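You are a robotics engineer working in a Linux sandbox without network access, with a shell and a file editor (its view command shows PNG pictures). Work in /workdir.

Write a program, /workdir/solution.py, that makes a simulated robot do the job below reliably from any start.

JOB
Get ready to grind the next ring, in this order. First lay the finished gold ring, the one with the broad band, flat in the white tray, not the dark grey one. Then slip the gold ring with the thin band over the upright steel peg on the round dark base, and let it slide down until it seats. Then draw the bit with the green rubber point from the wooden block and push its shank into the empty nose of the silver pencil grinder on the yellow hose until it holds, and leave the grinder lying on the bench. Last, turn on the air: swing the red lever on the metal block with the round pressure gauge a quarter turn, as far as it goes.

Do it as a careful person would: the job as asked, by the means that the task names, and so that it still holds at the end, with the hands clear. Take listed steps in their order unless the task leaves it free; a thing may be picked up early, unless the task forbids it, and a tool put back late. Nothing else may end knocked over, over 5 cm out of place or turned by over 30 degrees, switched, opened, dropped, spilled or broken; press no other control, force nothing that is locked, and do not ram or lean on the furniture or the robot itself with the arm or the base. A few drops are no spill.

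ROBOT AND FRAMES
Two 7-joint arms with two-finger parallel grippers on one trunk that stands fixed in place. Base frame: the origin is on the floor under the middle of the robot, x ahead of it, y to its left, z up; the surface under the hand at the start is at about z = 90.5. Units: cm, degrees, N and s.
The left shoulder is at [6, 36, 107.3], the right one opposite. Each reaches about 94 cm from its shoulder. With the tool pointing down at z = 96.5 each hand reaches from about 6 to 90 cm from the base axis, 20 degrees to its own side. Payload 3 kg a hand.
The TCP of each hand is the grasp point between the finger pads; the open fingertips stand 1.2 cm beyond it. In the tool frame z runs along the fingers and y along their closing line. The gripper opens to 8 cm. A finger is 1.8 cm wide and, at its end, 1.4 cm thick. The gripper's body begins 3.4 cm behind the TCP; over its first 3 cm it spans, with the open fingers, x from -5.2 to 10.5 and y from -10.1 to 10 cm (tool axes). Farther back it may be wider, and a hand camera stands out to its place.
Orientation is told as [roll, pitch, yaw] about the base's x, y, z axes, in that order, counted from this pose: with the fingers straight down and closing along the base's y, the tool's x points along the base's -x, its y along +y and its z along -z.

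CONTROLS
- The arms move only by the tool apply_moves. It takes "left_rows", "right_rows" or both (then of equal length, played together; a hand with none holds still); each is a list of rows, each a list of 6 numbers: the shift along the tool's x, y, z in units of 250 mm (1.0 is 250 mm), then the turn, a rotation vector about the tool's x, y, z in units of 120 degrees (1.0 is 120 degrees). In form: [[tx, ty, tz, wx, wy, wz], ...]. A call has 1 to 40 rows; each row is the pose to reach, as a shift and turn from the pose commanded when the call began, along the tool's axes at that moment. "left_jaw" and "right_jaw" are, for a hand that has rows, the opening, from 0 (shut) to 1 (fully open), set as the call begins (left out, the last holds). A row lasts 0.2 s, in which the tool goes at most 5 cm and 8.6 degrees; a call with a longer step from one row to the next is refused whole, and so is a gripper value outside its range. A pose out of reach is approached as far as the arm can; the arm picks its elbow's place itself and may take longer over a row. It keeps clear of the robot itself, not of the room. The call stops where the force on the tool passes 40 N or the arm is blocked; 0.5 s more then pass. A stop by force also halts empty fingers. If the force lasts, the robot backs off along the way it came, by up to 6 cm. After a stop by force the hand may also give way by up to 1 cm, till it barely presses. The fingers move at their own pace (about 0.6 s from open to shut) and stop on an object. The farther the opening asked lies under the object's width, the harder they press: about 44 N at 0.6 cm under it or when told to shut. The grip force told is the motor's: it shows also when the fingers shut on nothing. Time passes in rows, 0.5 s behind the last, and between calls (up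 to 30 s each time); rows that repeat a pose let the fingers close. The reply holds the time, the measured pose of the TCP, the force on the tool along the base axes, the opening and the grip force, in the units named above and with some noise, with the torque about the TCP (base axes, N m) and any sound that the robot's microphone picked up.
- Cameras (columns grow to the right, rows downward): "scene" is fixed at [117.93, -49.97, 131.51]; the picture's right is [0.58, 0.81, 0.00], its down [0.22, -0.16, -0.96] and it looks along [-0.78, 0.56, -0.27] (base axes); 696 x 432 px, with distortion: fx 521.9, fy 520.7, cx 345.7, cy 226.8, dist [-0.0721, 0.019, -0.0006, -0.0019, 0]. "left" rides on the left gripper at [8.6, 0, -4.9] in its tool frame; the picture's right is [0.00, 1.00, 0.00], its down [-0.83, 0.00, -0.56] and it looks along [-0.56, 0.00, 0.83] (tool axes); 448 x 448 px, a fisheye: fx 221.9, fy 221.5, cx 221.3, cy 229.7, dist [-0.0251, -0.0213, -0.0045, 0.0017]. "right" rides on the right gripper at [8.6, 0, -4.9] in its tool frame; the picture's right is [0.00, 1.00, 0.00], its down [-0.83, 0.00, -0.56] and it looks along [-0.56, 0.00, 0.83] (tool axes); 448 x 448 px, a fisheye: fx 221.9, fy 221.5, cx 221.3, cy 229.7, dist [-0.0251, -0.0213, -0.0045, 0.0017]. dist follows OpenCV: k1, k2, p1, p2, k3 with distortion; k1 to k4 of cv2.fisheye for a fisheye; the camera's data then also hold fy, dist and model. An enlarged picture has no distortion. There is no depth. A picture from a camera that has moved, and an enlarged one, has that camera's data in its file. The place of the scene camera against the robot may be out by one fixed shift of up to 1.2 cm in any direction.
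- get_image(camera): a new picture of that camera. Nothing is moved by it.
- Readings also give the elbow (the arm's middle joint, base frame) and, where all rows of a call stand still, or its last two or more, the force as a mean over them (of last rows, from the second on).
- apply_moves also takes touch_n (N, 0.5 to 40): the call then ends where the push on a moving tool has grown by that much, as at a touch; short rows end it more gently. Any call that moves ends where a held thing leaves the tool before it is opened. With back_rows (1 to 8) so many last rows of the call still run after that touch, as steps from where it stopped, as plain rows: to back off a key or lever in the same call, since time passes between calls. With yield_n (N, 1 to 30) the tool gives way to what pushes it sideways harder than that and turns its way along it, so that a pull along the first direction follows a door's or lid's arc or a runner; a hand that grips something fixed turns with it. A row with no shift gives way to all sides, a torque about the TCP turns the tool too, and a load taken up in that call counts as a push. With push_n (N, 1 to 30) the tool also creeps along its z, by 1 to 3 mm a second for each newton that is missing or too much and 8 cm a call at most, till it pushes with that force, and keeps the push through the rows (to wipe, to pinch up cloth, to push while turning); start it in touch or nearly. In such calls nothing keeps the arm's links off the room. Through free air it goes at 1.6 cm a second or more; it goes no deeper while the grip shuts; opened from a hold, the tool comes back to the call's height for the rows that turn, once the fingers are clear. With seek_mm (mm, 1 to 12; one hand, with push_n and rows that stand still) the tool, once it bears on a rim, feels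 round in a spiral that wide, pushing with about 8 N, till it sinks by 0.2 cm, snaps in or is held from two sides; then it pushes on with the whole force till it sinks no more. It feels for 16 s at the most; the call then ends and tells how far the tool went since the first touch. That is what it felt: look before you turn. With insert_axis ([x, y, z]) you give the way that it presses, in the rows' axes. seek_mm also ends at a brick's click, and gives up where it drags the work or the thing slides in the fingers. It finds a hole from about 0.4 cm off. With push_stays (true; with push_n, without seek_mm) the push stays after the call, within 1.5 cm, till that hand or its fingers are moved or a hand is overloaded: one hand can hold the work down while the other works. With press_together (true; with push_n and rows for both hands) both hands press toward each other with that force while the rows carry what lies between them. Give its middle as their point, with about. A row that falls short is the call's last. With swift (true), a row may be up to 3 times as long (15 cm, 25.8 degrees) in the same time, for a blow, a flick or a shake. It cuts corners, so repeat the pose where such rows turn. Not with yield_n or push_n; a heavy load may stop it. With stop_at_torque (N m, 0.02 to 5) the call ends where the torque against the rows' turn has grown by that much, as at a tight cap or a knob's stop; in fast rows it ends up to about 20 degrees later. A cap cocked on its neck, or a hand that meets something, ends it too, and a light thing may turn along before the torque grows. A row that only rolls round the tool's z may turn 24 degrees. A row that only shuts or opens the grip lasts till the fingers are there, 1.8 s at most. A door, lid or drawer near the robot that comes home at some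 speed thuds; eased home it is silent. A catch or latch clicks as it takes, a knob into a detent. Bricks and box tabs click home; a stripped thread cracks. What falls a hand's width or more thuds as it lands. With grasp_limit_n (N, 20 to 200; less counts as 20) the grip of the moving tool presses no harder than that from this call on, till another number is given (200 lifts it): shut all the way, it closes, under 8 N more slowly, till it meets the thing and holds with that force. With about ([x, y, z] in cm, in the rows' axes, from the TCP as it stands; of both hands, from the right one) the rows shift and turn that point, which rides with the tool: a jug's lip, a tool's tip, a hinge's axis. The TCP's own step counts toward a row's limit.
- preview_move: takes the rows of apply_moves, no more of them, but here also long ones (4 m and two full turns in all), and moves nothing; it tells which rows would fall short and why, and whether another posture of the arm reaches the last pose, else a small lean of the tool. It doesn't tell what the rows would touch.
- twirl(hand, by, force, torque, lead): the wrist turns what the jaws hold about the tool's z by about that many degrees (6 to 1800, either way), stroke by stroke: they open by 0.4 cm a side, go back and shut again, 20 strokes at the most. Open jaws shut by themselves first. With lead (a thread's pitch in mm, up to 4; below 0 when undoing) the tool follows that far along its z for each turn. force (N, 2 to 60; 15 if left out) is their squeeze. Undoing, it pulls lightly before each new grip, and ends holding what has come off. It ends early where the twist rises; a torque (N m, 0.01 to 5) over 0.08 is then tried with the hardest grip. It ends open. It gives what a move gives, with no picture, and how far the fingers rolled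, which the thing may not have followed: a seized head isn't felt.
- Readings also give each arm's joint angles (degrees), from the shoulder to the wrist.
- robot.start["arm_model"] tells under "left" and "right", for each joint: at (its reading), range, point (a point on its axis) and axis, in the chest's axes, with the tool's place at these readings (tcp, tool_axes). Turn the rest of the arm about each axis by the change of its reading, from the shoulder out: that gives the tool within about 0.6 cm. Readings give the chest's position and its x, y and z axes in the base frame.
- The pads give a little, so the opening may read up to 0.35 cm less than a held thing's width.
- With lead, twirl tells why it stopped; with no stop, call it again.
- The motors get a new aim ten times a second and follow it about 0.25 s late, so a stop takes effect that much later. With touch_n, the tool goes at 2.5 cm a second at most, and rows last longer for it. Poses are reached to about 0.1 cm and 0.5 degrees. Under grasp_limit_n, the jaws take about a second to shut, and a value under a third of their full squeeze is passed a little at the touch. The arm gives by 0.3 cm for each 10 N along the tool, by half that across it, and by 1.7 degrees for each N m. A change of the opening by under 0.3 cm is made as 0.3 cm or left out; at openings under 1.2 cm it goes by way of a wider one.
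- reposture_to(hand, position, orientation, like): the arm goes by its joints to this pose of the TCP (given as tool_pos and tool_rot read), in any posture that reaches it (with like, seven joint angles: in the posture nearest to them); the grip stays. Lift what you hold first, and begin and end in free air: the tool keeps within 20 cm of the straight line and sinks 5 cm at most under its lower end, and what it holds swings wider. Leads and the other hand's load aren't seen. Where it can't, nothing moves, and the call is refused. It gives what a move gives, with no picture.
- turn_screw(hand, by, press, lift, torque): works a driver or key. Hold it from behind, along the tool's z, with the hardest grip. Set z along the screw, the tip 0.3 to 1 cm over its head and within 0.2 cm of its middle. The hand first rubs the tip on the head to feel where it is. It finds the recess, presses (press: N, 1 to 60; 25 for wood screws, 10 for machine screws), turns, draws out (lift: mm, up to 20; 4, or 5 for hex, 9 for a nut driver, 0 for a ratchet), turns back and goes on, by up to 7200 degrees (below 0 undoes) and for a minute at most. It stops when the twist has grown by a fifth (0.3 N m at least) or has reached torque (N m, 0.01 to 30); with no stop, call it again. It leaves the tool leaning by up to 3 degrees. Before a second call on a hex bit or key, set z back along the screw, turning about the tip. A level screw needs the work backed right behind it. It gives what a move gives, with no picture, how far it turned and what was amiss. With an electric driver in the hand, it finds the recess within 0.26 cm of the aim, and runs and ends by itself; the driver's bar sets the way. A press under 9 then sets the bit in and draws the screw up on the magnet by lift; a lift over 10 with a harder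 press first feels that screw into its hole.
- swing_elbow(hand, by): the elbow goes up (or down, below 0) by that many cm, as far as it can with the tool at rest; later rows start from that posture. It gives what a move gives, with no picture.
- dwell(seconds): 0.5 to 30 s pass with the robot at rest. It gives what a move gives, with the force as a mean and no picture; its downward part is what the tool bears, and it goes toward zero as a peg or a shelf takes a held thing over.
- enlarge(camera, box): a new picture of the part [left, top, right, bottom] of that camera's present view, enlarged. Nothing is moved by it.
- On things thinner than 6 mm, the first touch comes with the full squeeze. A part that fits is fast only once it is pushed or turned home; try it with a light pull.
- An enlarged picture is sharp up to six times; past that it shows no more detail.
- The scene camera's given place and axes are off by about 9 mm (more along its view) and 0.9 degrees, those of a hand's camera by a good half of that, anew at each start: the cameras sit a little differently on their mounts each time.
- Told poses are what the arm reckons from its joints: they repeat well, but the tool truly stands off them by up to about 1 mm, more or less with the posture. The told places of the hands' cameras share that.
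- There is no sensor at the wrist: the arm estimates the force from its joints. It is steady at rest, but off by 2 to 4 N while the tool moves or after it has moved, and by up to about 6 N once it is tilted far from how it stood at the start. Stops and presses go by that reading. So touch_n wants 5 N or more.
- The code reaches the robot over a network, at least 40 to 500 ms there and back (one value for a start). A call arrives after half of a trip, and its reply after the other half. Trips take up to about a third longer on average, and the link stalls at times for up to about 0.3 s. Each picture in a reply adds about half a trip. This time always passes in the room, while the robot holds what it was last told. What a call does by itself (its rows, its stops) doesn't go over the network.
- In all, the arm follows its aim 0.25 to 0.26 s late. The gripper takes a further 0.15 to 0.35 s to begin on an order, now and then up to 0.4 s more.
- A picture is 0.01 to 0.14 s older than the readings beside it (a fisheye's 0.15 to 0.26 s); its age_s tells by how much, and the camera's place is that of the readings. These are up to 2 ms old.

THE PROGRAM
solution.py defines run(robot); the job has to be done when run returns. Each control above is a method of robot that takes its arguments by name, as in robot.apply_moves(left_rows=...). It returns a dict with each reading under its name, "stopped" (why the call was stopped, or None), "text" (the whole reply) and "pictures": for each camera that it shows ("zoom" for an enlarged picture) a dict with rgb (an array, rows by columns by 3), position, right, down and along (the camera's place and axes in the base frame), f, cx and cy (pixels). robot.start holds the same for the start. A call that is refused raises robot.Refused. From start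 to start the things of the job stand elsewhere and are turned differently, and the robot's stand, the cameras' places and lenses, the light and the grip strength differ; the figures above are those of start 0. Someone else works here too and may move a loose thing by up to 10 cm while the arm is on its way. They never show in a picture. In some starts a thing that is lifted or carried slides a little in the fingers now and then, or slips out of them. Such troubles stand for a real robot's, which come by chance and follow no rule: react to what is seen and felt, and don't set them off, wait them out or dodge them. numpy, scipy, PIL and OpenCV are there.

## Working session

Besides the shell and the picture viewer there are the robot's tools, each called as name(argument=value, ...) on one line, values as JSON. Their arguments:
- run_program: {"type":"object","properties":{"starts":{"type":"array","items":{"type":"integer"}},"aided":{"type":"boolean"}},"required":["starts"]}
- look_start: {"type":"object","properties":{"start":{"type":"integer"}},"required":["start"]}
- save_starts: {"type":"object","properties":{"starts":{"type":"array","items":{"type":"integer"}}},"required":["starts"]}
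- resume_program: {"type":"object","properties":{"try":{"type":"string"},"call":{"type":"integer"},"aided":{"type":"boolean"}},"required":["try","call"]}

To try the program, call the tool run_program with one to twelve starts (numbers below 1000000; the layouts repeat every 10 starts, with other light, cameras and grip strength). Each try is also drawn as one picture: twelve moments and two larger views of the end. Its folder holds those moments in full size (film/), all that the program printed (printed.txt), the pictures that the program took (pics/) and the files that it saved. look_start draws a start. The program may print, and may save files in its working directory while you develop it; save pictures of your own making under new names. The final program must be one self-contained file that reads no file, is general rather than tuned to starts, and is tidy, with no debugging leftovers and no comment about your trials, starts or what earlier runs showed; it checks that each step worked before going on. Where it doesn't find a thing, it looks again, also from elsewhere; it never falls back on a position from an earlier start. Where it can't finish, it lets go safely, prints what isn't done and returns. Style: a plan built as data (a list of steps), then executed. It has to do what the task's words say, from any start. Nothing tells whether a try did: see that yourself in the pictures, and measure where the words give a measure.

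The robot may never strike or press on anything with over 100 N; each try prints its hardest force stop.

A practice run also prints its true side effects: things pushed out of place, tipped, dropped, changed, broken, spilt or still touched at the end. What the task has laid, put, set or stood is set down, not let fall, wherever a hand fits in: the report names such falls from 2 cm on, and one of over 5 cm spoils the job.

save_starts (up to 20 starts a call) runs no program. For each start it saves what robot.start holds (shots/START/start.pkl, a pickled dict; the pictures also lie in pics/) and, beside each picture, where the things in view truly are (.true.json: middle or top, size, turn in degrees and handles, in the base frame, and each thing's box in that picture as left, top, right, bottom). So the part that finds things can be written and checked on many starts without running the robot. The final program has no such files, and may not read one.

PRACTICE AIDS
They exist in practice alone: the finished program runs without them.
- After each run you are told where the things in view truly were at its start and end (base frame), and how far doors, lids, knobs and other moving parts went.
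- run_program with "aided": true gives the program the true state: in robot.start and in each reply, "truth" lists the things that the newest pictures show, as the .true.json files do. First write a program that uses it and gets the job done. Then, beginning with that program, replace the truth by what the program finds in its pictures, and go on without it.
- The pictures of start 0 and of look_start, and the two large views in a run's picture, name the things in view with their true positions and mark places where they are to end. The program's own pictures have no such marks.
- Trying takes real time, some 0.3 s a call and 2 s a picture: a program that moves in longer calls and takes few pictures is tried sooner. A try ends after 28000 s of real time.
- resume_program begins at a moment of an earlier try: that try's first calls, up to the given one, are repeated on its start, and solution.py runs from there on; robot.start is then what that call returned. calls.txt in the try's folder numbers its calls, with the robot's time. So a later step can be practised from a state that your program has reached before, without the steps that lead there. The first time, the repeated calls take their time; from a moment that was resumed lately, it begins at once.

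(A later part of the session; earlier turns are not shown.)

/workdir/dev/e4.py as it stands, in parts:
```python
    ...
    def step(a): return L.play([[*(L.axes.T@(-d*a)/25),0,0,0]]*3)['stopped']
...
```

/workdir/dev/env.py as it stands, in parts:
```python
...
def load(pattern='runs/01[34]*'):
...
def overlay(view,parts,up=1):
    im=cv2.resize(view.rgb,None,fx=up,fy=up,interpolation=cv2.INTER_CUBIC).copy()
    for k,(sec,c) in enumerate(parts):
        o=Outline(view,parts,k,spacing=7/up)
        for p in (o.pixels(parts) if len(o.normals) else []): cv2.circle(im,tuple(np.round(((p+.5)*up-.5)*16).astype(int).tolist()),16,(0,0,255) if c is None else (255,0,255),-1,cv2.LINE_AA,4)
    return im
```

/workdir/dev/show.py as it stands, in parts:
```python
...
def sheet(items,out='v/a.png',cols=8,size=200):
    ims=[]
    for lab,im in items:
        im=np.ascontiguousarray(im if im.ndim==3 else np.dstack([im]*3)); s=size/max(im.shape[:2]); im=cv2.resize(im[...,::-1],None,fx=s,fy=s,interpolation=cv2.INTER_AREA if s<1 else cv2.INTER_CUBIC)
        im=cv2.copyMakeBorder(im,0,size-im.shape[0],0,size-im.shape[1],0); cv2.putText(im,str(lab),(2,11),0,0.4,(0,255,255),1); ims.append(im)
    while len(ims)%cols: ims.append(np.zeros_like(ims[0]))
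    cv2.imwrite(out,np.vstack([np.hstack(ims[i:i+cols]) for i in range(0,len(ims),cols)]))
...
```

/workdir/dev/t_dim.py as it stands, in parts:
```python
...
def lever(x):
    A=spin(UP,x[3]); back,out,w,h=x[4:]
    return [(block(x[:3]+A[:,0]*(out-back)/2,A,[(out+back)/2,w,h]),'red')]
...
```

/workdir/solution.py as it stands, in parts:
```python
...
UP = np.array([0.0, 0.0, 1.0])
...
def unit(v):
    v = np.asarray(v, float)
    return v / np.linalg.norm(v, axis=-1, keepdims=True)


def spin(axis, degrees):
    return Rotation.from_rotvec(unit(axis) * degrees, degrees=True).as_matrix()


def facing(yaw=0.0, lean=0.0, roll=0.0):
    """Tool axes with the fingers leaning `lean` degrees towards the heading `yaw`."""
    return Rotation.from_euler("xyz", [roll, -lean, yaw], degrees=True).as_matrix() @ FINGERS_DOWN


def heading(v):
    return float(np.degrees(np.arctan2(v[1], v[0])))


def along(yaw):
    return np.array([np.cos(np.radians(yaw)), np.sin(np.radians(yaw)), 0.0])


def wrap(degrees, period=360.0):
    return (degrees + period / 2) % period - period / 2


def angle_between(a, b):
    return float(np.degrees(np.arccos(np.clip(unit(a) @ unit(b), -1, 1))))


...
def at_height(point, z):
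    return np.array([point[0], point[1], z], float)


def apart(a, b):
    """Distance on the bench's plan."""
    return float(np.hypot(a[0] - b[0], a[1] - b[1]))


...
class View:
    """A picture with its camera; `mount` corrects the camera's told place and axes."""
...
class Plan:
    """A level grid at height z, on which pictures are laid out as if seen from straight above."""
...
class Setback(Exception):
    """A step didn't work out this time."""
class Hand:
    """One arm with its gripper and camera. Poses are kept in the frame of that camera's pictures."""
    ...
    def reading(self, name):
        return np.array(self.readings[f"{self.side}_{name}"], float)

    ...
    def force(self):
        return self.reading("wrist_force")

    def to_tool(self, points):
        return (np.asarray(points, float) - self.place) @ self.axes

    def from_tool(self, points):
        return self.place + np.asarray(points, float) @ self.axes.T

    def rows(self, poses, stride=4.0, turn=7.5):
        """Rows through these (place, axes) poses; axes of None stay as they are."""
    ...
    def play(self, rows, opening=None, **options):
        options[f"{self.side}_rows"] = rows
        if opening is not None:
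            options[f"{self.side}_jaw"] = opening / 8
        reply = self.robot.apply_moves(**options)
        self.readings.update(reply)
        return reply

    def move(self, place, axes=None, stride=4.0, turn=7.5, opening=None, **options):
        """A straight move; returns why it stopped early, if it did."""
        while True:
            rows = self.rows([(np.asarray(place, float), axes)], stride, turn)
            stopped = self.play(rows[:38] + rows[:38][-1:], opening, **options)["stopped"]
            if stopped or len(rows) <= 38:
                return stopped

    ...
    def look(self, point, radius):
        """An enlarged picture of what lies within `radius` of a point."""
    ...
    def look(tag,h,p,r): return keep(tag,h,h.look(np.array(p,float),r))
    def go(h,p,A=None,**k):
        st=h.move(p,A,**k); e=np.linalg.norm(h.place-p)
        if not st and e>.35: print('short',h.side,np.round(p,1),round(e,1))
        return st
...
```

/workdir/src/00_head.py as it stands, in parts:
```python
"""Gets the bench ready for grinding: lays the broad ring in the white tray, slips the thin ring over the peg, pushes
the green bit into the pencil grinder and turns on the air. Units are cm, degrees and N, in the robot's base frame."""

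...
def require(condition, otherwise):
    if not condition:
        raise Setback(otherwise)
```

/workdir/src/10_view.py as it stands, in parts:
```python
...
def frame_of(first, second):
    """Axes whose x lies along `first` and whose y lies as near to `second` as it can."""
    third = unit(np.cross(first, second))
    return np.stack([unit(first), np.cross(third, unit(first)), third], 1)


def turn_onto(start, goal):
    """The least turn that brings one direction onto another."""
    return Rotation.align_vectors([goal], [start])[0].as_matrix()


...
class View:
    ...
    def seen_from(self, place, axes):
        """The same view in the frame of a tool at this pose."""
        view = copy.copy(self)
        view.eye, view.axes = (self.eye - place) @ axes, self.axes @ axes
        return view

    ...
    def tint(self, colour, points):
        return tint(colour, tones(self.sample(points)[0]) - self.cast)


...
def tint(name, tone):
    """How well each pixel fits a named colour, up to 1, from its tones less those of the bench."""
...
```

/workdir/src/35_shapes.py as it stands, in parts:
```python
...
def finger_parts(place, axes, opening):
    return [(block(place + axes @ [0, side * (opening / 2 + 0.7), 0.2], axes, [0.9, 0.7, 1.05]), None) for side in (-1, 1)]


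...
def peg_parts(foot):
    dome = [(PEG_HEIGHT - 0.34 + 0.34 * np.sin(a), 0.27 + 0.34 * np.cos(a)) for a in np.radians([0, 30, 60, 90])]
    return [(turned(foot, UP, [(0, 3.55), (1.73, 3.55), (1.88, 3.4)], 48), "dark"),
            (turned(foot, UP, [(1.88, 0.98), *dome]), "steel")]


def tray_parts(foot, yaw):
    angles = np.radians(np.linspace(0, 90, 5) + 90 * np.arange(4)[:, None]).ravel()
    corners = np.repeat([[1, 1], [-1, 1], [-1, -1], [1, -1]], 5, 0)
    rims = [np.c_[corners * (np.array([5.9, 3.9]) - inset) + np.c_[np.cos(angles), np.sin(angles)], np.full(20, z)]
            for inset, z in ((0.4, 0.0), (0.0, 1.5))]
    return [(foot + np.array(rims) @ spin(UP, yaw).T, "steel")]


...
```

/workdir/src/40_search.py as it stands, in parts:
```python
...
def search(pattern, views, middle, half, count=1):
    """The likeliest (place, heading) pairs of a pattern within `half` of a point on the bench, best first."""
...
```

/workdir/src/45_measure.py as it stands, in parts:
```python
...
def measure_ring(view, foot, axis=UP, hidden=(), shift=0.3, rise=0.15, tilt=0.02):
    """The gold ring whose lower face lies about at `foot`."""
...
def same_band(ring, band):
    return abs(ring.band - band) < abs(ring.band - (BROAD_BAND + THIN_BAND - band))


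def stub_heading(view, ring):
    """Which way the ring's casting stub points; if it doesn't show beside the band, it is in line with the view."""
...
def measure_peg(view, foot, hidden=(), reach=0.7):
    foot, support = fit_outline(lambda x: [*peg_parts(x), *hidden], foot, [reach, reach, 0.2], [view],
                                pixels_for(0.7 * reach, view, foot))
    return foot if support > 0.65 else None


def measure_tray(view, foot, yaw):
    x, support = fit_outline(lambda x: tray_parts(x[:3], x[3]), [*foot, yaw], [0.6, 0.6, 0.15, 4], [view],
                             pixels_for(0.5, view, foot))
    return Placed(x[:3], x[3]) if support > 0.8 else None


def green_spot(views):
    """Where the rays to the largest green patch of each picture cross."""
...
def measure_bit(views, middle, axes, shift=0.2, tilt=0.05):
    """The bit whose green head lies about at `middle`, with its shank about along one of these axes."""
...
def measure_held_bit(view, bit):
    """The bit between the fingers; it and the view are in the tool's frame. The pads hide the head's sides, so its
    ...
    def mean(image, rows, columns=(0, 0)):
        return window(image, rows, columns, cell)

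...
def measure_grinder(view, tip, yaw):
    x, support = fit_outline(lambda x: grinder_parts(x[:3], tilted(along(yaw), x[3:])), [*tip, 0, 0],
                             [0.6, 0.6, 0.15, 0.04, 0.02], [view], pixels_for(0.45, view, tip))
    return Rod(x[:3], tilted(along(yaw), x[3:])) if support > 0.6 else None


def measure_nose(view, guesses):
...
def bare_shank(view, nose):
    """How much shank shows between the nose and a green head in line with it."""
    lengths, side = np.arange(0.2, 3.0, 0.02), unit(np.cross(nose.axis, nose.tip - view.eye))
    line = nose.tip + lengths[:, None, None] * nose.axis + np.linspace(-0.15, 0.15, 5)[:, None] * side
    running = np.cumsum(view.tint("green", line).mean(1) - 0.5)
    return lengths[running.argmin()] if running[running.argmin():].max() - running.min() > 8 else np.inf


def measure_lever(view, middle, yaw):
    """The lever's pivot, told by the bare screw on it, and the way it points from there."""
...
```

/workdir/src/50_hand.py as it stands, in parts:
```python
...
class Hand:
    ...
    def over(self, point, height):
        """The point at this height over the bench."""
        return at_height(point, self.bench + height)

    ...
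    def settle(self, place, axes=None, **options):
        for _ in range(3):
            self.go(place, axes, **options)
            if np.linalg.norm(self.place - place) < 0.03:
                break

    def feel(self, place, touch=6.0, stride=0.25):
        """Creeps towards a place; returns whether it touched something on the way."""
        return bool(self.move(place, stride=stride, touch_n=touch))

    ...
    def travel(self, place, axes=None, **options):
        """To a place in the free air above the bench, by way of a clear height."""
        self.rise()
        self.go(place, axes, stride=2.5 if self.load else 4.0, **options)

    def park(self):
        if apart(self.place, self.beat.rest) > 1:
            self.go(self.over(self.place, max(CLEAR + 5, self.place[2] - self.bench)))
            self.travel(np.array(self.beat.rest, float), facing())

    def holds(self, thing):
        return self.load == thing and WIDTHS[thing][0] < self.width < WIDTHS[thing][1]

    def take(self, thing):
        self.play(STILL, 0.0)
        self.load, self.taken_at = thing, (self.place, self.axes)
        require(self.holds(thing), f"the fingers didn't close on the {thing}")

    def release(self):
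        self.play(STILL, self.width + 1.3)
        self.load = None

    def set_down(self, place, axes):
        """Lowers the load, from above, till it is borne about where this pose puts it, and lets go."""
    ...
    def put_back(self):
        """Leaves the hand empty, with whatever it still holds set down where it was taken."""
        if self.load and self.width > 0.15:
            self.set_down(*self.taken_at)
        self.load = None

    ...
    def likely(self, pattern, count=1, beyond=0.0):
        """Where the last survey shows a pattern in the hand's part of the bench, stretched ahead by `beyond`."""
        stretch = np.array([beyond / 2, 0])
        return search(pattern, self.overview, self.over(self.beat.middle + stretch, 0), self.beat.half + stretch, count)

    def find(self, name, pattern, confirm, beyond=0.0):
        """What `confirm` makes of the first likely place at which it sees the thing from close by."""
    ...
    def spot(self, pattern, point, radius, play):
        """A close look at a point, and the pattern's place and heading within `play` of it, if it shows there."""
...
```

```bash
cd /workdir; cat > src/60_job.py <<'E'
# ---------------------------------------------------------------- the job

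RING_OPENING = 3.4
GRINDER_GRIP = 6.8  # from the nose, ahead of the throttle collar
HOME_SHANK = 1.55  # no more of the shank than this shows when the bit is home


def gap(points, middle, half):
    """The least distance of points from a rectangle, in the plane."""
    return np.linalg.norm(np.maximum(np.abs(points[:, :2] - middle) - half, 0), axis=1).min(initial=9.0)


class Job:
    """The actions and checks that the plan is made of. An action is skipped where its end is already reached."""

    def __init__(self, robot):
        readings = dict(robot.start)
        self.left, self.right = Hand(robot, "left", readings), Hand(robot, "right", readings)
        self.laid_at = self.peg = self.lever = self.shut_yaw = None
        self.bit = self.nose = self.nose_at_rest = None
        self.bit_released = self.grinder_laid = False

    # -- getting ready, and carrying on after a setback

    def calibrate(self):
        for hand, other in ((self.left, self.right), (self.right, self.left)):
            if hand.mount is None:
                other.park()
                hand.calibrate()
        self.right.park()

    def calibrated(self):
        return self.left.mount is not None and self.right.mount is not None

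    def regroup(self):
        for hand in (self.left, self.right):
            hand.overview = []
            if hand.load and not hand.holds(hand.load):
                hand.put_back()
            hand.rise()

    def leave(self):
        for hand in (self.left, self.right):
            hand.put_back()
            hand.park()

    # -- the rings

    def free_yaw(self, place, stub=None):
        """A heading at which the hand, down at this place, clears the peg and the tray, and no pad meets the stub."""
        hand = self.left
        posts = np.array([post for post, _ in hand.likely(PEG)]).reshape(-1, 3)
        rims = [peg_parts(post)[0][0][0] for post in posts]
        for middle, yaw in hand.likely(TRAY):
            corners = tray_parts(middle, yaw)[0][0][1]
            rims.append(np.linspace(corners, np.roll(corners, 1, 0), 20).reshape(-1, 3))
        rims = np.concatenate([np.zeros((0, 3)), *rims])

        def merit(yaw):
            post, rim = (posts - place) @ facing(yaw), (rims - place) @ facing(yaw)
            body = min(gap(post, (0, 0), (5.2, 10.0)), gap(post, (5.25, 0), (5.25, 2.5)))
            fingers = gap(rim, (0, 0), (0.9, RING_OPENING / 2 + 1.4))
            askew = 0 if stub is None else max(abs(wrap(yaw - stub, 180)) - 20, 0)
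            return 3 * min(body, 3) + 8 * min(fingers, 1) - askew / 10 - abs(yaw) / 200

        return max(range(-90, 91, 10), key=merit)

    def ring_near(self, place, radius, band):
        """The ring with this band that lies about there, and the picture of it."""
        view, place, _ = self.left.spot(RING, place, radius, radius - 1.2)
        ring = None if place is None else measure_ring(view, self.left.over(place, 0.1))
        return (ring, view) if ring and same_band(ring, band) else None

    def pick_ring(self, band):
        hand = self.left
        if hand.holds("ring"):
            return

        def confirm(place, _):
            hand.travel(hand.over(place, CLEAR), facing(), opening=RING_OPENING)
            return self.ring_near(place, 2.8, band)

        ring, view = hand.find("ring", RING, confirm)
        yaw = self.free_yaw(ring.middle, stub_heading(view, ring))
        hand.go(hand.over(ring.middle, CLEAR), facing(yaw))
        require(not hand.feel(hand.over(ring.middle, 4.0), touch=8.0, stride=0.5), "something is in the hand's way")
        seen = self.ring_near(ring.middle, 2.2, band)
        require(seen, "the ring is no longer there")
        hand.settle(hand.over(seen[0].middle, 3.2))
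        hand.feel(hand.over(seen[0].middle, 0.6), touch=5.0)
        require(hand.place[2] < hand.bench + 2.0, "the fingers don't get down beside the ring")
        hand.take("ring")
        hand.go(hand.place + UP * 2.5, stride=1.0)
        if not same_band(self.held_ring(), band):
            hand.put_back()
            raise Setback("that was the other ring")

    def held_ring(self):
        hand = self.left
        require(hand.holds("ring"), "the ring has slipped out")
        foot = hand.from_tool([0, 0, 1.35])
        ring = measure_ring(hand.look(foot, 2.0), foot, -hand.axes[:, 2], finger_parts(hand.place, hand.axes, hand.width),
                            rise=0.3, tilt=0.1)
        if ring is None or angle_between(ring.axis, -hand.axes[:, 2]) > 20:
            hand.put_back()
            raise Setback("the ring sits badly in the fingers")
        return ring

    def pose_for_ring(self, ring, middle):
        """The pose that holds the ring level, with its middle there."""
        level = turn_onto(ring.axis, UP) if angle_between(ring.axis, UP) > 4 else np.eye(3)
        return middle + level @ (self.left.place - ring.middle), level @ self.left.axes

    def tray_near(self, place):
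        view, place, yaw = self.left.spot(TRAY, place, 11.0, 3.0)
        return None if place is None else measure_tray(view, self.left.over(place, 0), yaw)

    def lay_in_tray(self):
        hand = self.left

        def confirm(place, _):
            hand.travel(hand.over(place, CLEAR), facing(self.free_yaw(place)))
            return self.tray_near(place)

        middle = hand.over(hand.find("white tray", TRAY, confirm).place, 0.3 + BROAD_BAND / 2)
        require(hand.set_down(*self.pose_for_ring(self.held_ring(), middle)), "the ring slipped out over the tray")
        self.laid_at = middle

    def ring_lies_in_tray(self):
        if self.laid_at is None or self.left.load:
            return False
        self.left.travel(self.left.over(self.laid_at, CLEAR))
        tray, seen = self.tray_near(self.laid_at), self.ring_near(self.laid_at, 3.0, BROAD_BAND)
        return bool(tray and seen and (np.abs((seen[0].middle - tray.place) @ spin(UP, tray.yaw)) < [5.4, 3.4, 1.2]).all())

    def peg_near(self, place):
        hand = self.left
        view, place, _ = hand.spot(PEG, hand.over(place, 3.0), 6.0, 2.0)
        return None if place is None else measure_peg(view, hand.over(place, 0), finger_parts(hand.place, hand.axes, 0.0))

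    def find_peg(self):
        def confirm(place, _):
            self.left.travel(self.left.over(place, CLEAR), facing())
            return self.peg_near(place)

        self.peg = self.left.find("peg", PEG, confirm)

    def slip_over_peg(self):
        hand = self.left
        self.find_peg()
        for _ in range(3):
            ring = self.held_ring()
            place, axes = self.pose_for_ring(ring, self.peg + UP * (PEG_HEIGHT + 1.6))
            far = apart(place, hand.place) > 1.0 or angle_between(axes[:, 2], hand.axes[:, 2]) > 3
            hand.settle(place, axes, stride=1.5)
            if not far:
                break
            self.peg = self.peg_near(self.peg)
            require(self.peg is not None, "the peg is no longer there")
        hand.feel(place - UP * 4.4, stride=0.3)
        require(hand.place[2] < place[2] - 2.6, "the ring caught on the top of the peg")
        hand.release()
        hand.rise()

    def ring_sits_on_peg(self):
        hand = self.left
        if hand.load:
            return False
        self.find_peg()
        seat = self.peg + UP * 4.6
        post = [(turned(self.peg, UP, [(5.8, 0.76), (PEG_HEIGHT, 0.61)]), None)]
        ring = measure_ring(hand.look(seat, 2.2), seat, hidden=post, shift=0.06, rise=0.4, tilt=0.06)
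        return bool(ring and apart(ring.middle, seat) < 0.3 and ring.middle[2] < seat[2] + 0.7)

    # -- the bit and the grinder

    def draw_bit(self):
        hand = self.left
        if hand.holds("bit") or self.bit_released:
            return
        self.right.put_back()
        self.right.park()

        def outward(place):
            return heading(place - SHOULDER)

        def confirm(place, _):
            views = []
            for side in (-35, 35):
                hand.travel(hand.over(place, 12.5) - 3 * along(outward(place)), facing(outward(place) + side, 15), opening=2.5)
                views.append(hand.look(place, 4.0))
            head = green_spot(views)
            return None if head is None else measure_bit(views, head, [-UP])

        bit = hand.find("green bit", BIT, confirm, beyond=18.0)
        hand.go(bit.tip + UP * 2.8, facing(outward(bit.tip), 22), stride=2.5)
        bit = measure_bit([hand.look(bit.tip + bit.axis, 2.5)], bit.tip + bit.axis * 0.95, [bit.axis], shift=0.12, tilt=0.02)
        require(bit, "the bit is no longer there")
        grip = bit.tip + bit.axis * 0.75
        hand.settle(at_height(grip, grip[2] + 2.5))
        require(not hand.feel(grip, touch=8.0, stride=0.4), "something is in the fingers' way")
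        hand.take("bit")
        axis = unit(bit.axis @ hand.axes * [1, 0, 1])
        self.bit = Rod(hand.to_tool(bit.tip) * [1, 0, 1], axis)
        hand.go(hand.place - hand.axes @ axis * 3.0, stride=0.5)
        hand.go(hand.over(hand.place, CLEAR + 2), stride=2.0)
        hand.go(hand.over(np.add(hand.beat.rest, (4, -2, 0)), CLEAR + 2), stride=2.5)
        require(hand.holds("bit"), "the bit has slipped out")

    def find_grinder(self):
        hand = self.right

        def confirm(tip, yaw):
            hand.travel(hand.over(tip - along(yaw) * 4.8, 16.0), facing(yaw, -15), opening=3.4)
            middle = tip - along(yaw) * 7.0
            view = hand.look(middle, 11.0)
            for tip, yaw in search(GRINDER, [view], hand.over(tip, 0), 3.0):
                return measure_grinder(view, hand.over(tip, 1.0), yaw)

        return hand.find("grinder", GRINDER, confirm)

    def take_grinder(self):
        hand = self.right
        if hand.holds("grinder"):
            return
        self.left.rise()
        nose = self.find_grinder()
        grip = nose.tip - nose.axis * GRINDER_GRIP
        hand.go(hand.over(grip, 5.0), facing(heading(nose.axis)), stride=3.0)
        hand.feel(hand.over(grip, 0.8), stride=0.4)
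        require(hand.place[2] < hand.bench + 1.9, "the fingers don't get down beside the grinder")
        hand.go(hand.place + UP * 0.1)
        hand.take("grinder")
        self.nose = Rod(hand.to_tool(nose.tip) * [1, 0, 1], unit(nose.axis @ hand.axes * [1, 0, 1]))
        self.nose_at_rest = self.nose_now()
        hand.go(hand.place + UP * 6, stride=1.5)
        require(hand.holds("grinder"), "the grinder has slipped out")

    def nose_now(self):
        return Rod(self.right.from_tool(self.nose.tip), self.right.axes @ self.nose.axis)

    def sight_nose(self, wide=False):
        """Takes the nose's place in the right hand anew, from a look with the left camera, and returns that view."""
        right, nose = self.right, self.nose_now()
        view = self.left.look(nose.tip - nose.axis * 0.5, 4.0 if wide else 2.6)
        slips = [(0, 0), *[(slide, pitch) for slide in (-1.2, -0.6, 0, 0.6) for pitch in (-10, -5, 0, 5, 10) if wide]]
        turns = [(slide, spin(right.axes[:, 1], pitch)) for slide, pitch in slips]
        nose = measure_nose(view, [Rod(right.place + turn @ (nose.tip + nose.axis * slide - right.place), turn @ nose.axis)
                                   for slide, turn in turns])
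        require(nose, "the grinder's nose isn't where the hand held it")
        self.nose = Rod(right.to_tool(nose.tip), nose.axis @ right.axes)
        return view

    def sight_bit(self):
        hand = self.left
        require(hand.holds("bit"), "the bit has slipped out")
        view = hand.look(hand.from_tool(self.bit.tip + self.bit.axis * 2.2), 3.0)
        bit = measure_held_bit(view.seen_from(hand.place, hand.axes), self.bit)
        self.bit = bit or self.bit
        return bit is not None

    def before_nose(self, distance, axes=None):
        """The left hand's pose that has the shank's end this far before the nose, in line with it."""
        nose = self.nose_now()
        if axes is None:
            axes = frame_of(-nose.axis, -UP) @ frame_of(self.bit.axis, [0.0, 1.0, 0.0]).T
        return nose.tip + nose.axis * distance - axes @ (self.bit.tip + self.bit.axis * BIT_LENGTH), axes

    def line_up(self):
        hand = self.left
        hand.go(*self.before_nose(9.0), stride=3.0)
        hand.go(*self.before_nose(3.5), stride=2.0)
        self.sight_nose(wide=True)
        self.sight_bit()
        place, axes = self.before_nose(1.2)
        for distance in (1.2, 1.6, 2.2, 0.9):
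            hand.settle(*self.before_nose(distance, axes), stride=1.5)
            self.sight_nose()
            if self.sight_bit() and np.linalg.norm(self.before_nose(distance, axes)[0] - hand.place) < 0.4:
                hand.settle(*self.before_nose(0.7, axes), stride=0.5)
                return
        raise Setback("the bit can't be lined up with the nose")

    def push_bit_home(self):
        left, right = self.left, self.right
        right.go(right.over(self.lever.place + [-8.0, 24.0, 0.0], 12.5), facing(90, 35), stride=1.5, turn=5.0)
        try:
            self.line_up()
            axis = self.nose_now().axis
            require(left.feel(left.place - axis * 1.7, stride=0.12), "the shank met nothing")
            left.play(STILL, push_n=20, seek_mm=3, insert_axis=(-axis @ left.axes).tolist())
            require(bare_shank(self.sight_nose(wide=True), self.nose_now()) < HOME_SHANK, "the bit didn't go home")
            left.go(left.place + axis * 0.1 * np.clip(left.reading("wrist_force") @ axis - 1, 0, 2))
            left.release()
            self.bit_released = True
        finally:
            left.move(left.place + self.nose_now().axis * 3.5, stride=1.0)

    def bit_is_home(self):
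        if not self.bit_released:
            return False
        return bare_shank(self.sight_nose(), self.nose_now()) < HOME_SHANK

    def lay_grinder_down(self):
        left, right = self.left, self.right
        if apart(left.place, left.beat.rest) > 1:
            left.go(left.place + self.nose_now().axis * 6.0)
            left.park()
        self.take_grinder()
        rest = self.nose_at_rest
        axes = turn_onto(right.taken_at[1] @ self.nose.axis, rest.axis) @ right.taken_at[1]
        place = rest.tip - axes @ self.nose.tip
        require(right.set_down(place, axes), "the grinder slipped out")
        self.grinder_laid = True

    def grinder_lies_with_bit(self):
        if not self.grinder_laid:
            return False
        nose = self.find_grinder()
        head = nose.tip + nose.axis * 2.1
        return self.right.look(head, 3.0).tint("green", Plan(head, 0.5, 0.05, head[2]).points).mean() > 0.2

    # -- the air

    def lever_near(self, middle):
        view, middle, yaw = self.right.spot(LEVER, middle, 5.0, 2.0)
        return None if middle is None else measure_lever(view, middle, yaw)

    def find_lever(self):
        hand = self.right

        def confirm(middle, _):
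            hand.travel(middle + [-6.0, 6.0, 12.0], facing(-20))
            return self.lever_near(middle)

        self.lever = hand.find("red lever", LEVER, confirm)
        if self.shut_yaw is None:
            self.shut_yaw = self.lever.yaw

    def swing_lever(self):
        """Pushes the lever round, near its end, with a corner of the shut fingers."""
        hand = self.right
        self.find_lever()
        about = spin(UP, self.shut_yaw + 90)
        axes = about @ spin([0, 1, 0], -4) @ spin([1, 0, 0], 12) @ facing(-90)

        def pushing(angle, clearance=0.0):
            corner = self.lever.place + 4.2 * along(self.shut_yaw + angle) - (0.5 + clearance) * along(self.shut_yaw + angle + 90)
            return corner - about @ [1.4, 0.9, 0.75] - axes[:, 2] * 1.25

        turned = max(wrap(self.lever.yaw - self.shut_yaw), 0)
        hand.go(pushing(turned, 0.8) + about @ [-1, 0, 9], axes, opening=0.0)
        hand.go(pushing(turned, 0.8) + UP * 2.5, stride=2.0)
        try:
            require(not hand.feel(pushing(turned, 0.8), touch=8.0, stride=0.5), "something is in the fingers' way")
            arc = [pushing(angle) for angle in np.linspace(turned, max(turned, 80), 9)]
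            if not hand.play(hand.rows(arc, stride=0.5), touch_n=20)["stopped"]:
                hand.feel(pushing(90, -0.6), touch=10.0, stride=0.1)
                hand.move(pushing(90, 0.6), stride=1.0)
        finally:
            hand.move(hand.place + about @ [-1, 0, 9])

    def air_is_on(self):
        self.find_lever()
        return wrap(self.lever.yaw - self.shut_yaw) > 87.5


E
cat > src/70_plan.py <<'E'
# ---------------------------------------------------------------- the plan

Step = namedtuple("Step", "aim actions check")
PLAN = [
    Step("learn how the cameras sit on the hands", [(Job.calibrate,)], Job.calibrated),
    Step("lay the broad ring flat in the white tray",
         [(Job.pick_ring, BROAD_BAND), (Job.lay_in_tray,)], Job.ring_lies_in_tray),
    Step("slip the thin ring over the peg", [(Job.pick_ring, THIN_BAND), (Job.slip_over_peg,)], Job.ring_sits_on_peg),
    Step("push the green bit into the grinder's nose",
         [(Job.find_air_block,), (Job.draw_bit,), (Job.take_grinder,), (Job.push_bit_home,)], Job.bit_is_home),
    Step("leave the grinder lying on the bench", [(Job.lay_grinder_down,)], Job.grinder_lies_with_bit),
    Step("turn on the air", [(Job.swing_lever,)], Job.air_is_on),
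]
TRIES = 5


def carry_out(job, step, mishaps):
    """Tries a step till its check holds; returns whether it does."""
    for attempt in range(TRIES):
        try:
            if attempt:
                job.regroup()
                if step.check(job):
                    return True
            for action, *arguments in step.actions:
                action(job, *arguments)
            require(step.check(job), "the check failed")
            return True
        except mishaps as why:
            print(f"Setback while trying to {step.aim}: {why}")
    return False


def run(robot):
    job, mishaps, left_to_do = Job(robot), (Setback, robot.Refused), list(PLAN)
    while left_to_do and carry_out(job, left_to_do[0], mishaps):
        left_to_do.pop(0)
    for _ in range(3):
        try:
            job.regroup()
            job.leave()
            break
        except mishaps as why:
            print(f"Setback while clearing the hands: {why}")
    print("Not done: " + "; ".join(step.aim for step in left_to_do) if left_to_do else "All done.")
E
python3 - <<'E'
s=open('src/60_job.py').read()
s=s.replace('''    def draw_bit(self):''','''    def find_air_block(self):
        """The grinder's hose starts at the block, so the lever on it tells where the grinder can be held up."""
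        if self.lever is None:
            self.left.park()
            self.find_lever()

    def draw_bit(self):''').replace("RING_OPENING = 3.4","SHOULDER = np.array([6.0, 36.0, 107.3])\nRING_OPENING = 3.4")
s=s.replace("        turned = max(wrap(self.lever.yaw","        done = max(wrap(self.lever.yaw").replace("pushing(turned,","pushing(done,").replace("np.linspace(turned, max(turned, 80), 9)","np.linspace(done, max(done, 80), 9)")
open('src/60_job.py','w').write(s)
E
cat > dev/dbg2.py <<'E'


# ---- dev only
import pickle,functools,sys
_F=open('dbg.txt','w'); _N=[0]; _K=[0]
def say(*a): print(*a,file=_F,flush=True)
np.set_printoptions(suppress=True,precision=2,linewidth=250)
class Spy:
    def __init__(s,robot): s._r=robot; s.start=robot.start; s.Refused=robot.Refused; s.truth={}; s.last={}
    def __getattr__(s,n):
        def call(**kw):
            rep=getattr(s._r,n)(**kw); _N[0]+=1
            if n not in('get_image','enlarge','preview_move'):
                hs=[h for h in('left','right') if h+'_rows' in kw or kw.get('hand')==h] or ['left','right']
                say(_N[0],hs[0][0].upper(),{k:(np.round(v,2).tolist() if 'rows' not in k or k=='back_rows' else len(v)) for k,v in kw.items() if k!='hand'},*[f"{rep[h+'_tool_pos']} {rep[h+'_tool_rot']} F{rep[h+'_wrist_force']} w{rep[h+'_width']}" for h in hs],rep['stopped'] or '',rep.get('heard',''),'t',rep['time_s'])
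            else: say(_N[0],n,kw)
            for t in rep.get('truth') or []:
                if 'centre' in t and t['name'] in('rough ring','broad cast ring','green rubber point','pencil air grinder','white ring tray'):
                    k=(t['centre'],t.get('tilt'))
                    if s.last.get(t['name'])!=k: say('      T',t['name'],*k)
                    s.last[t['name']]=k
            return rep
        return call
def _short(v):
    if isinstance(v,View): return 'view'
    if isinstance(v,(tuple,list)): return '('+' '.join(map(_short,v))+')'
    return f'{v:.2f}' if isinstance(v,float) else str(v)
def _log(f):
    @functools.wraps(f)
    def g(*a,**k):
        r=f(*a,**k); say('   ',f.__name__,_short(r)); return r
    return g
for _n in 'search measure_ring stub_heading measure_peg measure_tray green_spot measure_bit measure_held_bit measure_grinder measure_nose bare_shank measure_lever fit_mount'.split(): globals()[_n]=_log(globals()[_n])
_fit=fit_outline; _FITS=[]
def fit_outline(shape,start,spread,views,coarsest=12.0):
    x,q=_fit(shape,start,spread,views,coarsest); _F.write(f' q{q:.2f}')
    for v in views: _FITS.append((getattr(v,'n',0),q,shape(x)))
    return x,q
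_take=Hand.take_picture; _VIEWS={}
def _tp(self,box=None):
    v=_take(self,box); v.n=_N[0]; _VIEWS[v.n]=dict(pic=v.picture,mount=self.mount,cast=self.cast,place=self.place,axes=self.axes,width=self.width,side=self.side,bench=self.bench); return v
Hand.take_picture=_tp
_init=Setback.__init__
def _sb(self,*a): _init(self,*a); say('!!!',*a)
Setback.__init__=_sb
_run=run
def run(robot):
    spy=Spy(robot)
    try: _run(spy)
    finally: pickle.dump((_VIEWS,_FITS),open('views.pkl','wb'))
E
cat > dev/build.sh <<'E'
#!/bin/bash
# dev/build.sh [extra dev files]  -> debug build;   dev/build.sh final -> clean build
cd /workdir; if [ "$1" = final ]; then cat src/[0-9]*.py > solution.py; else cat src/[0-9]*.py "$@" dev/dbg2.py > solution.py; fi; python3 -m py_compile solution.py; wc -l solution.py
E
cat > dev/ov.py <<'E'
# dev/ov.py rundir n1,n2,.. or a-b  [cols size]: pictures with best fit overlay
exec(open('dev/env.py').read())
def views(d):
    V,F=pickle.load(open(d+'/views.pkl','rb'))
    for n,x in V.items(): x['view']=View(x['pic'],x['mount'],x['cast']); x['fits']=[f for f in F if f[0]==n]
    return V
if __name__=='__main__':
    V=views(sys.argv[1]); ns=[]
    for p in sys.argv[2].split(','):
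        a=list(map(int,p.split('-'))); ns+=[n for n in V if a[0]<=n<=a[-1]]
    items=[]
    for n in ns:
        x=V[n]; f=max(x['fits'],key=lambda f:f[1]) if x['fits'] else None
        items.append((f'{n} {f[1]:.2f}',overlay(x['view'],f[2])) if f else (n,x['view'].rgb))
    sheet(items,cols=int(sys.argv[3]) if len(sys.argv)>3 else 5,size=int(sys.argv[4]) if len(sys.argv)>4 else 300)
E
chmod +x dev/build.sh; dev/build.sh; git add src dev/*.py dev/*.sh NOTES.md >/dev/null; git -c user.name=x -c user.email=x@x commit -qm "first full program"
```

```text
1355 solution.pybash: git: command not found
bash: git: command not found
```

run_program(starts=[30])

```text
start 30: the program ran to its end; ended at 343 s after 168 calls; force stops 0; side effects: none; picture: runs/015_start30/film.png
truly, at the start (base frame, cm): broad cast ring middle [56.2, 8.3, 90.8], turned -55.0 degrees; white ring tray top [50.7, 46.3, 90.8], turned 179.0 degrees; rough ring middle [60.1, 21.9, 90.7], turned -97.0 degrees; steel ring peg top [48.2, -7.0, 94.4], turned 179.0 degrees; pencil air grinder middle [62.5, -5.2, 91.5], turned 80.0 degrees; red air cock middle [69.0, -28.7, 96.7], turned to 0.0 degrees (shut 0.0, open 90.0); wooden ring stick middle [66.8, 31.0, 91.6], turned 94.0 degrees; red rouge bar middle [75.0, 24.0, 91.6], turned 100.0 degrees; steel ring peg middle [48.2, -7.0, 94.7], turned 179.0 degrees; white felt bob middle [81.0, 15.0, 93.5], turned 90.0 degrees; white ring tray middle [50.7, 46.3, 91.3], turned 179.0 degrees; blow gun trigger middle [67.2, 3.7, 91.4], turned to -0.0 degrees (shut 0.0, open 14.0); green rubber point middle [81.1, 9.1, 93.6], turned 90.0 degrees; blue blow gun middle [69.6, 6.5, 91.4], turned 90.0 degrees; yellow polishing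 cloth middle [75.2, 45.3, 90.6], its own corners [[84.0, 36.8, 90.6], [83.6, 53.6, 90.7], [66.9, 53.4, 90.8], [67.2, 36.7, 90.6]], 100% lying open; knurled throttle collar middle [60.2, -5.1, 91.4], turned to 0.0 degrees (shut 0.0, open 90.0)
truly, at the end (base frame, cm): broad cast ring middle [49.1, 46.6, 91.2], turned -15.0 degrees; white ring tray top [50.7, 46.3, 90.8], turned 179.0 degrees; rough ring middle [48.1, -7.0, 95.4], turned -168.0 degrees; steel ring peg top [48.2, -7.0, 94.4], turned 179.0 degrees; pencil air grinder middle [62.6, -5.1, 91.5], turned 80.0 degrees; red air cock middle [70.8, -27.0, 96.7], turned to 90.0 degrees (shut 0.0, open 90.0); white ring tray middle [50.7, 46.3, 91.3], turned 179.0 degrees; wooden ring stick middle [66.8, 31.0, 91.6], turned 94.0 degrees; red rouge bar middle [75.0, 24.0, 91.6], turned 100.0 degrees; yellow polishing cloth middle [75.2, 45.3, 90.6], its own corners [[84.0, 36.8, 90.6], [83.6, 53.6, 90.7], [66.9, 53.4, 90.8], [67.2, 36.7, 90.6]], 100% lying open; vice jaw middle [38.2, -57.0, 97.5], slid to -0.0 (shut 0.0, open 8.0); steel ring peg middle [48.2, -7.0, 94.7], turned 179.0 degrees; cotton polishing mop middle [71.0, -45.5, 102.0], turned to 0.0 degrees (shut 0.0, open 360.0); white felt bob middle [81.2, 15.5, 93.5], turned 87.0 degrees; blow gun trigger middle [67.2, 3.7, 91.4], turned to -0.0 degrees (shut 0.0, open 14.0); vice screw bar middle [30.7, -57.0, 95.1], turned to -0.0 degrees (shut 0.0, open 200.0)
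truly, parts that move: red air cock turns from 0 (shut) to 90 (open) degrees: 0 at the start, 0 to 90 on the way, 90 at the end; blow gun trigger turns from 0 (shut) to 14 (open) degrees: -0 at the start, -0 to -0 on the way, -0 at the end; knurled throttle collar turns from 0 (shut) to 90 (open) degrees: 0 at the start, 0 to 0 on the way, 0 at the end; vice jaw slides from 0 (shut) to 80 (open) mm: -0 at the start, -0 to -0 on the way, -0 at the end; cotton polishing mop turns from 0 (shut) to 360 (open) degrees: 0 at the start, 0 to 0 on the way, 0 at the end; vice screw bar turns from 0 (shut) to 200 (open) degrees: -0 at the start, -0 to -0 on the way, -0 at the end; press ram slides from 0 (shut) to 42 (open) mm: 0 at the start, 0 to 0 on the way, 0 at the end; bench scale tare button slides from 0 (shut) to 2 (open) mm: -0 at the start, -0 to -0 on the way, -0 at the end
All done.
```

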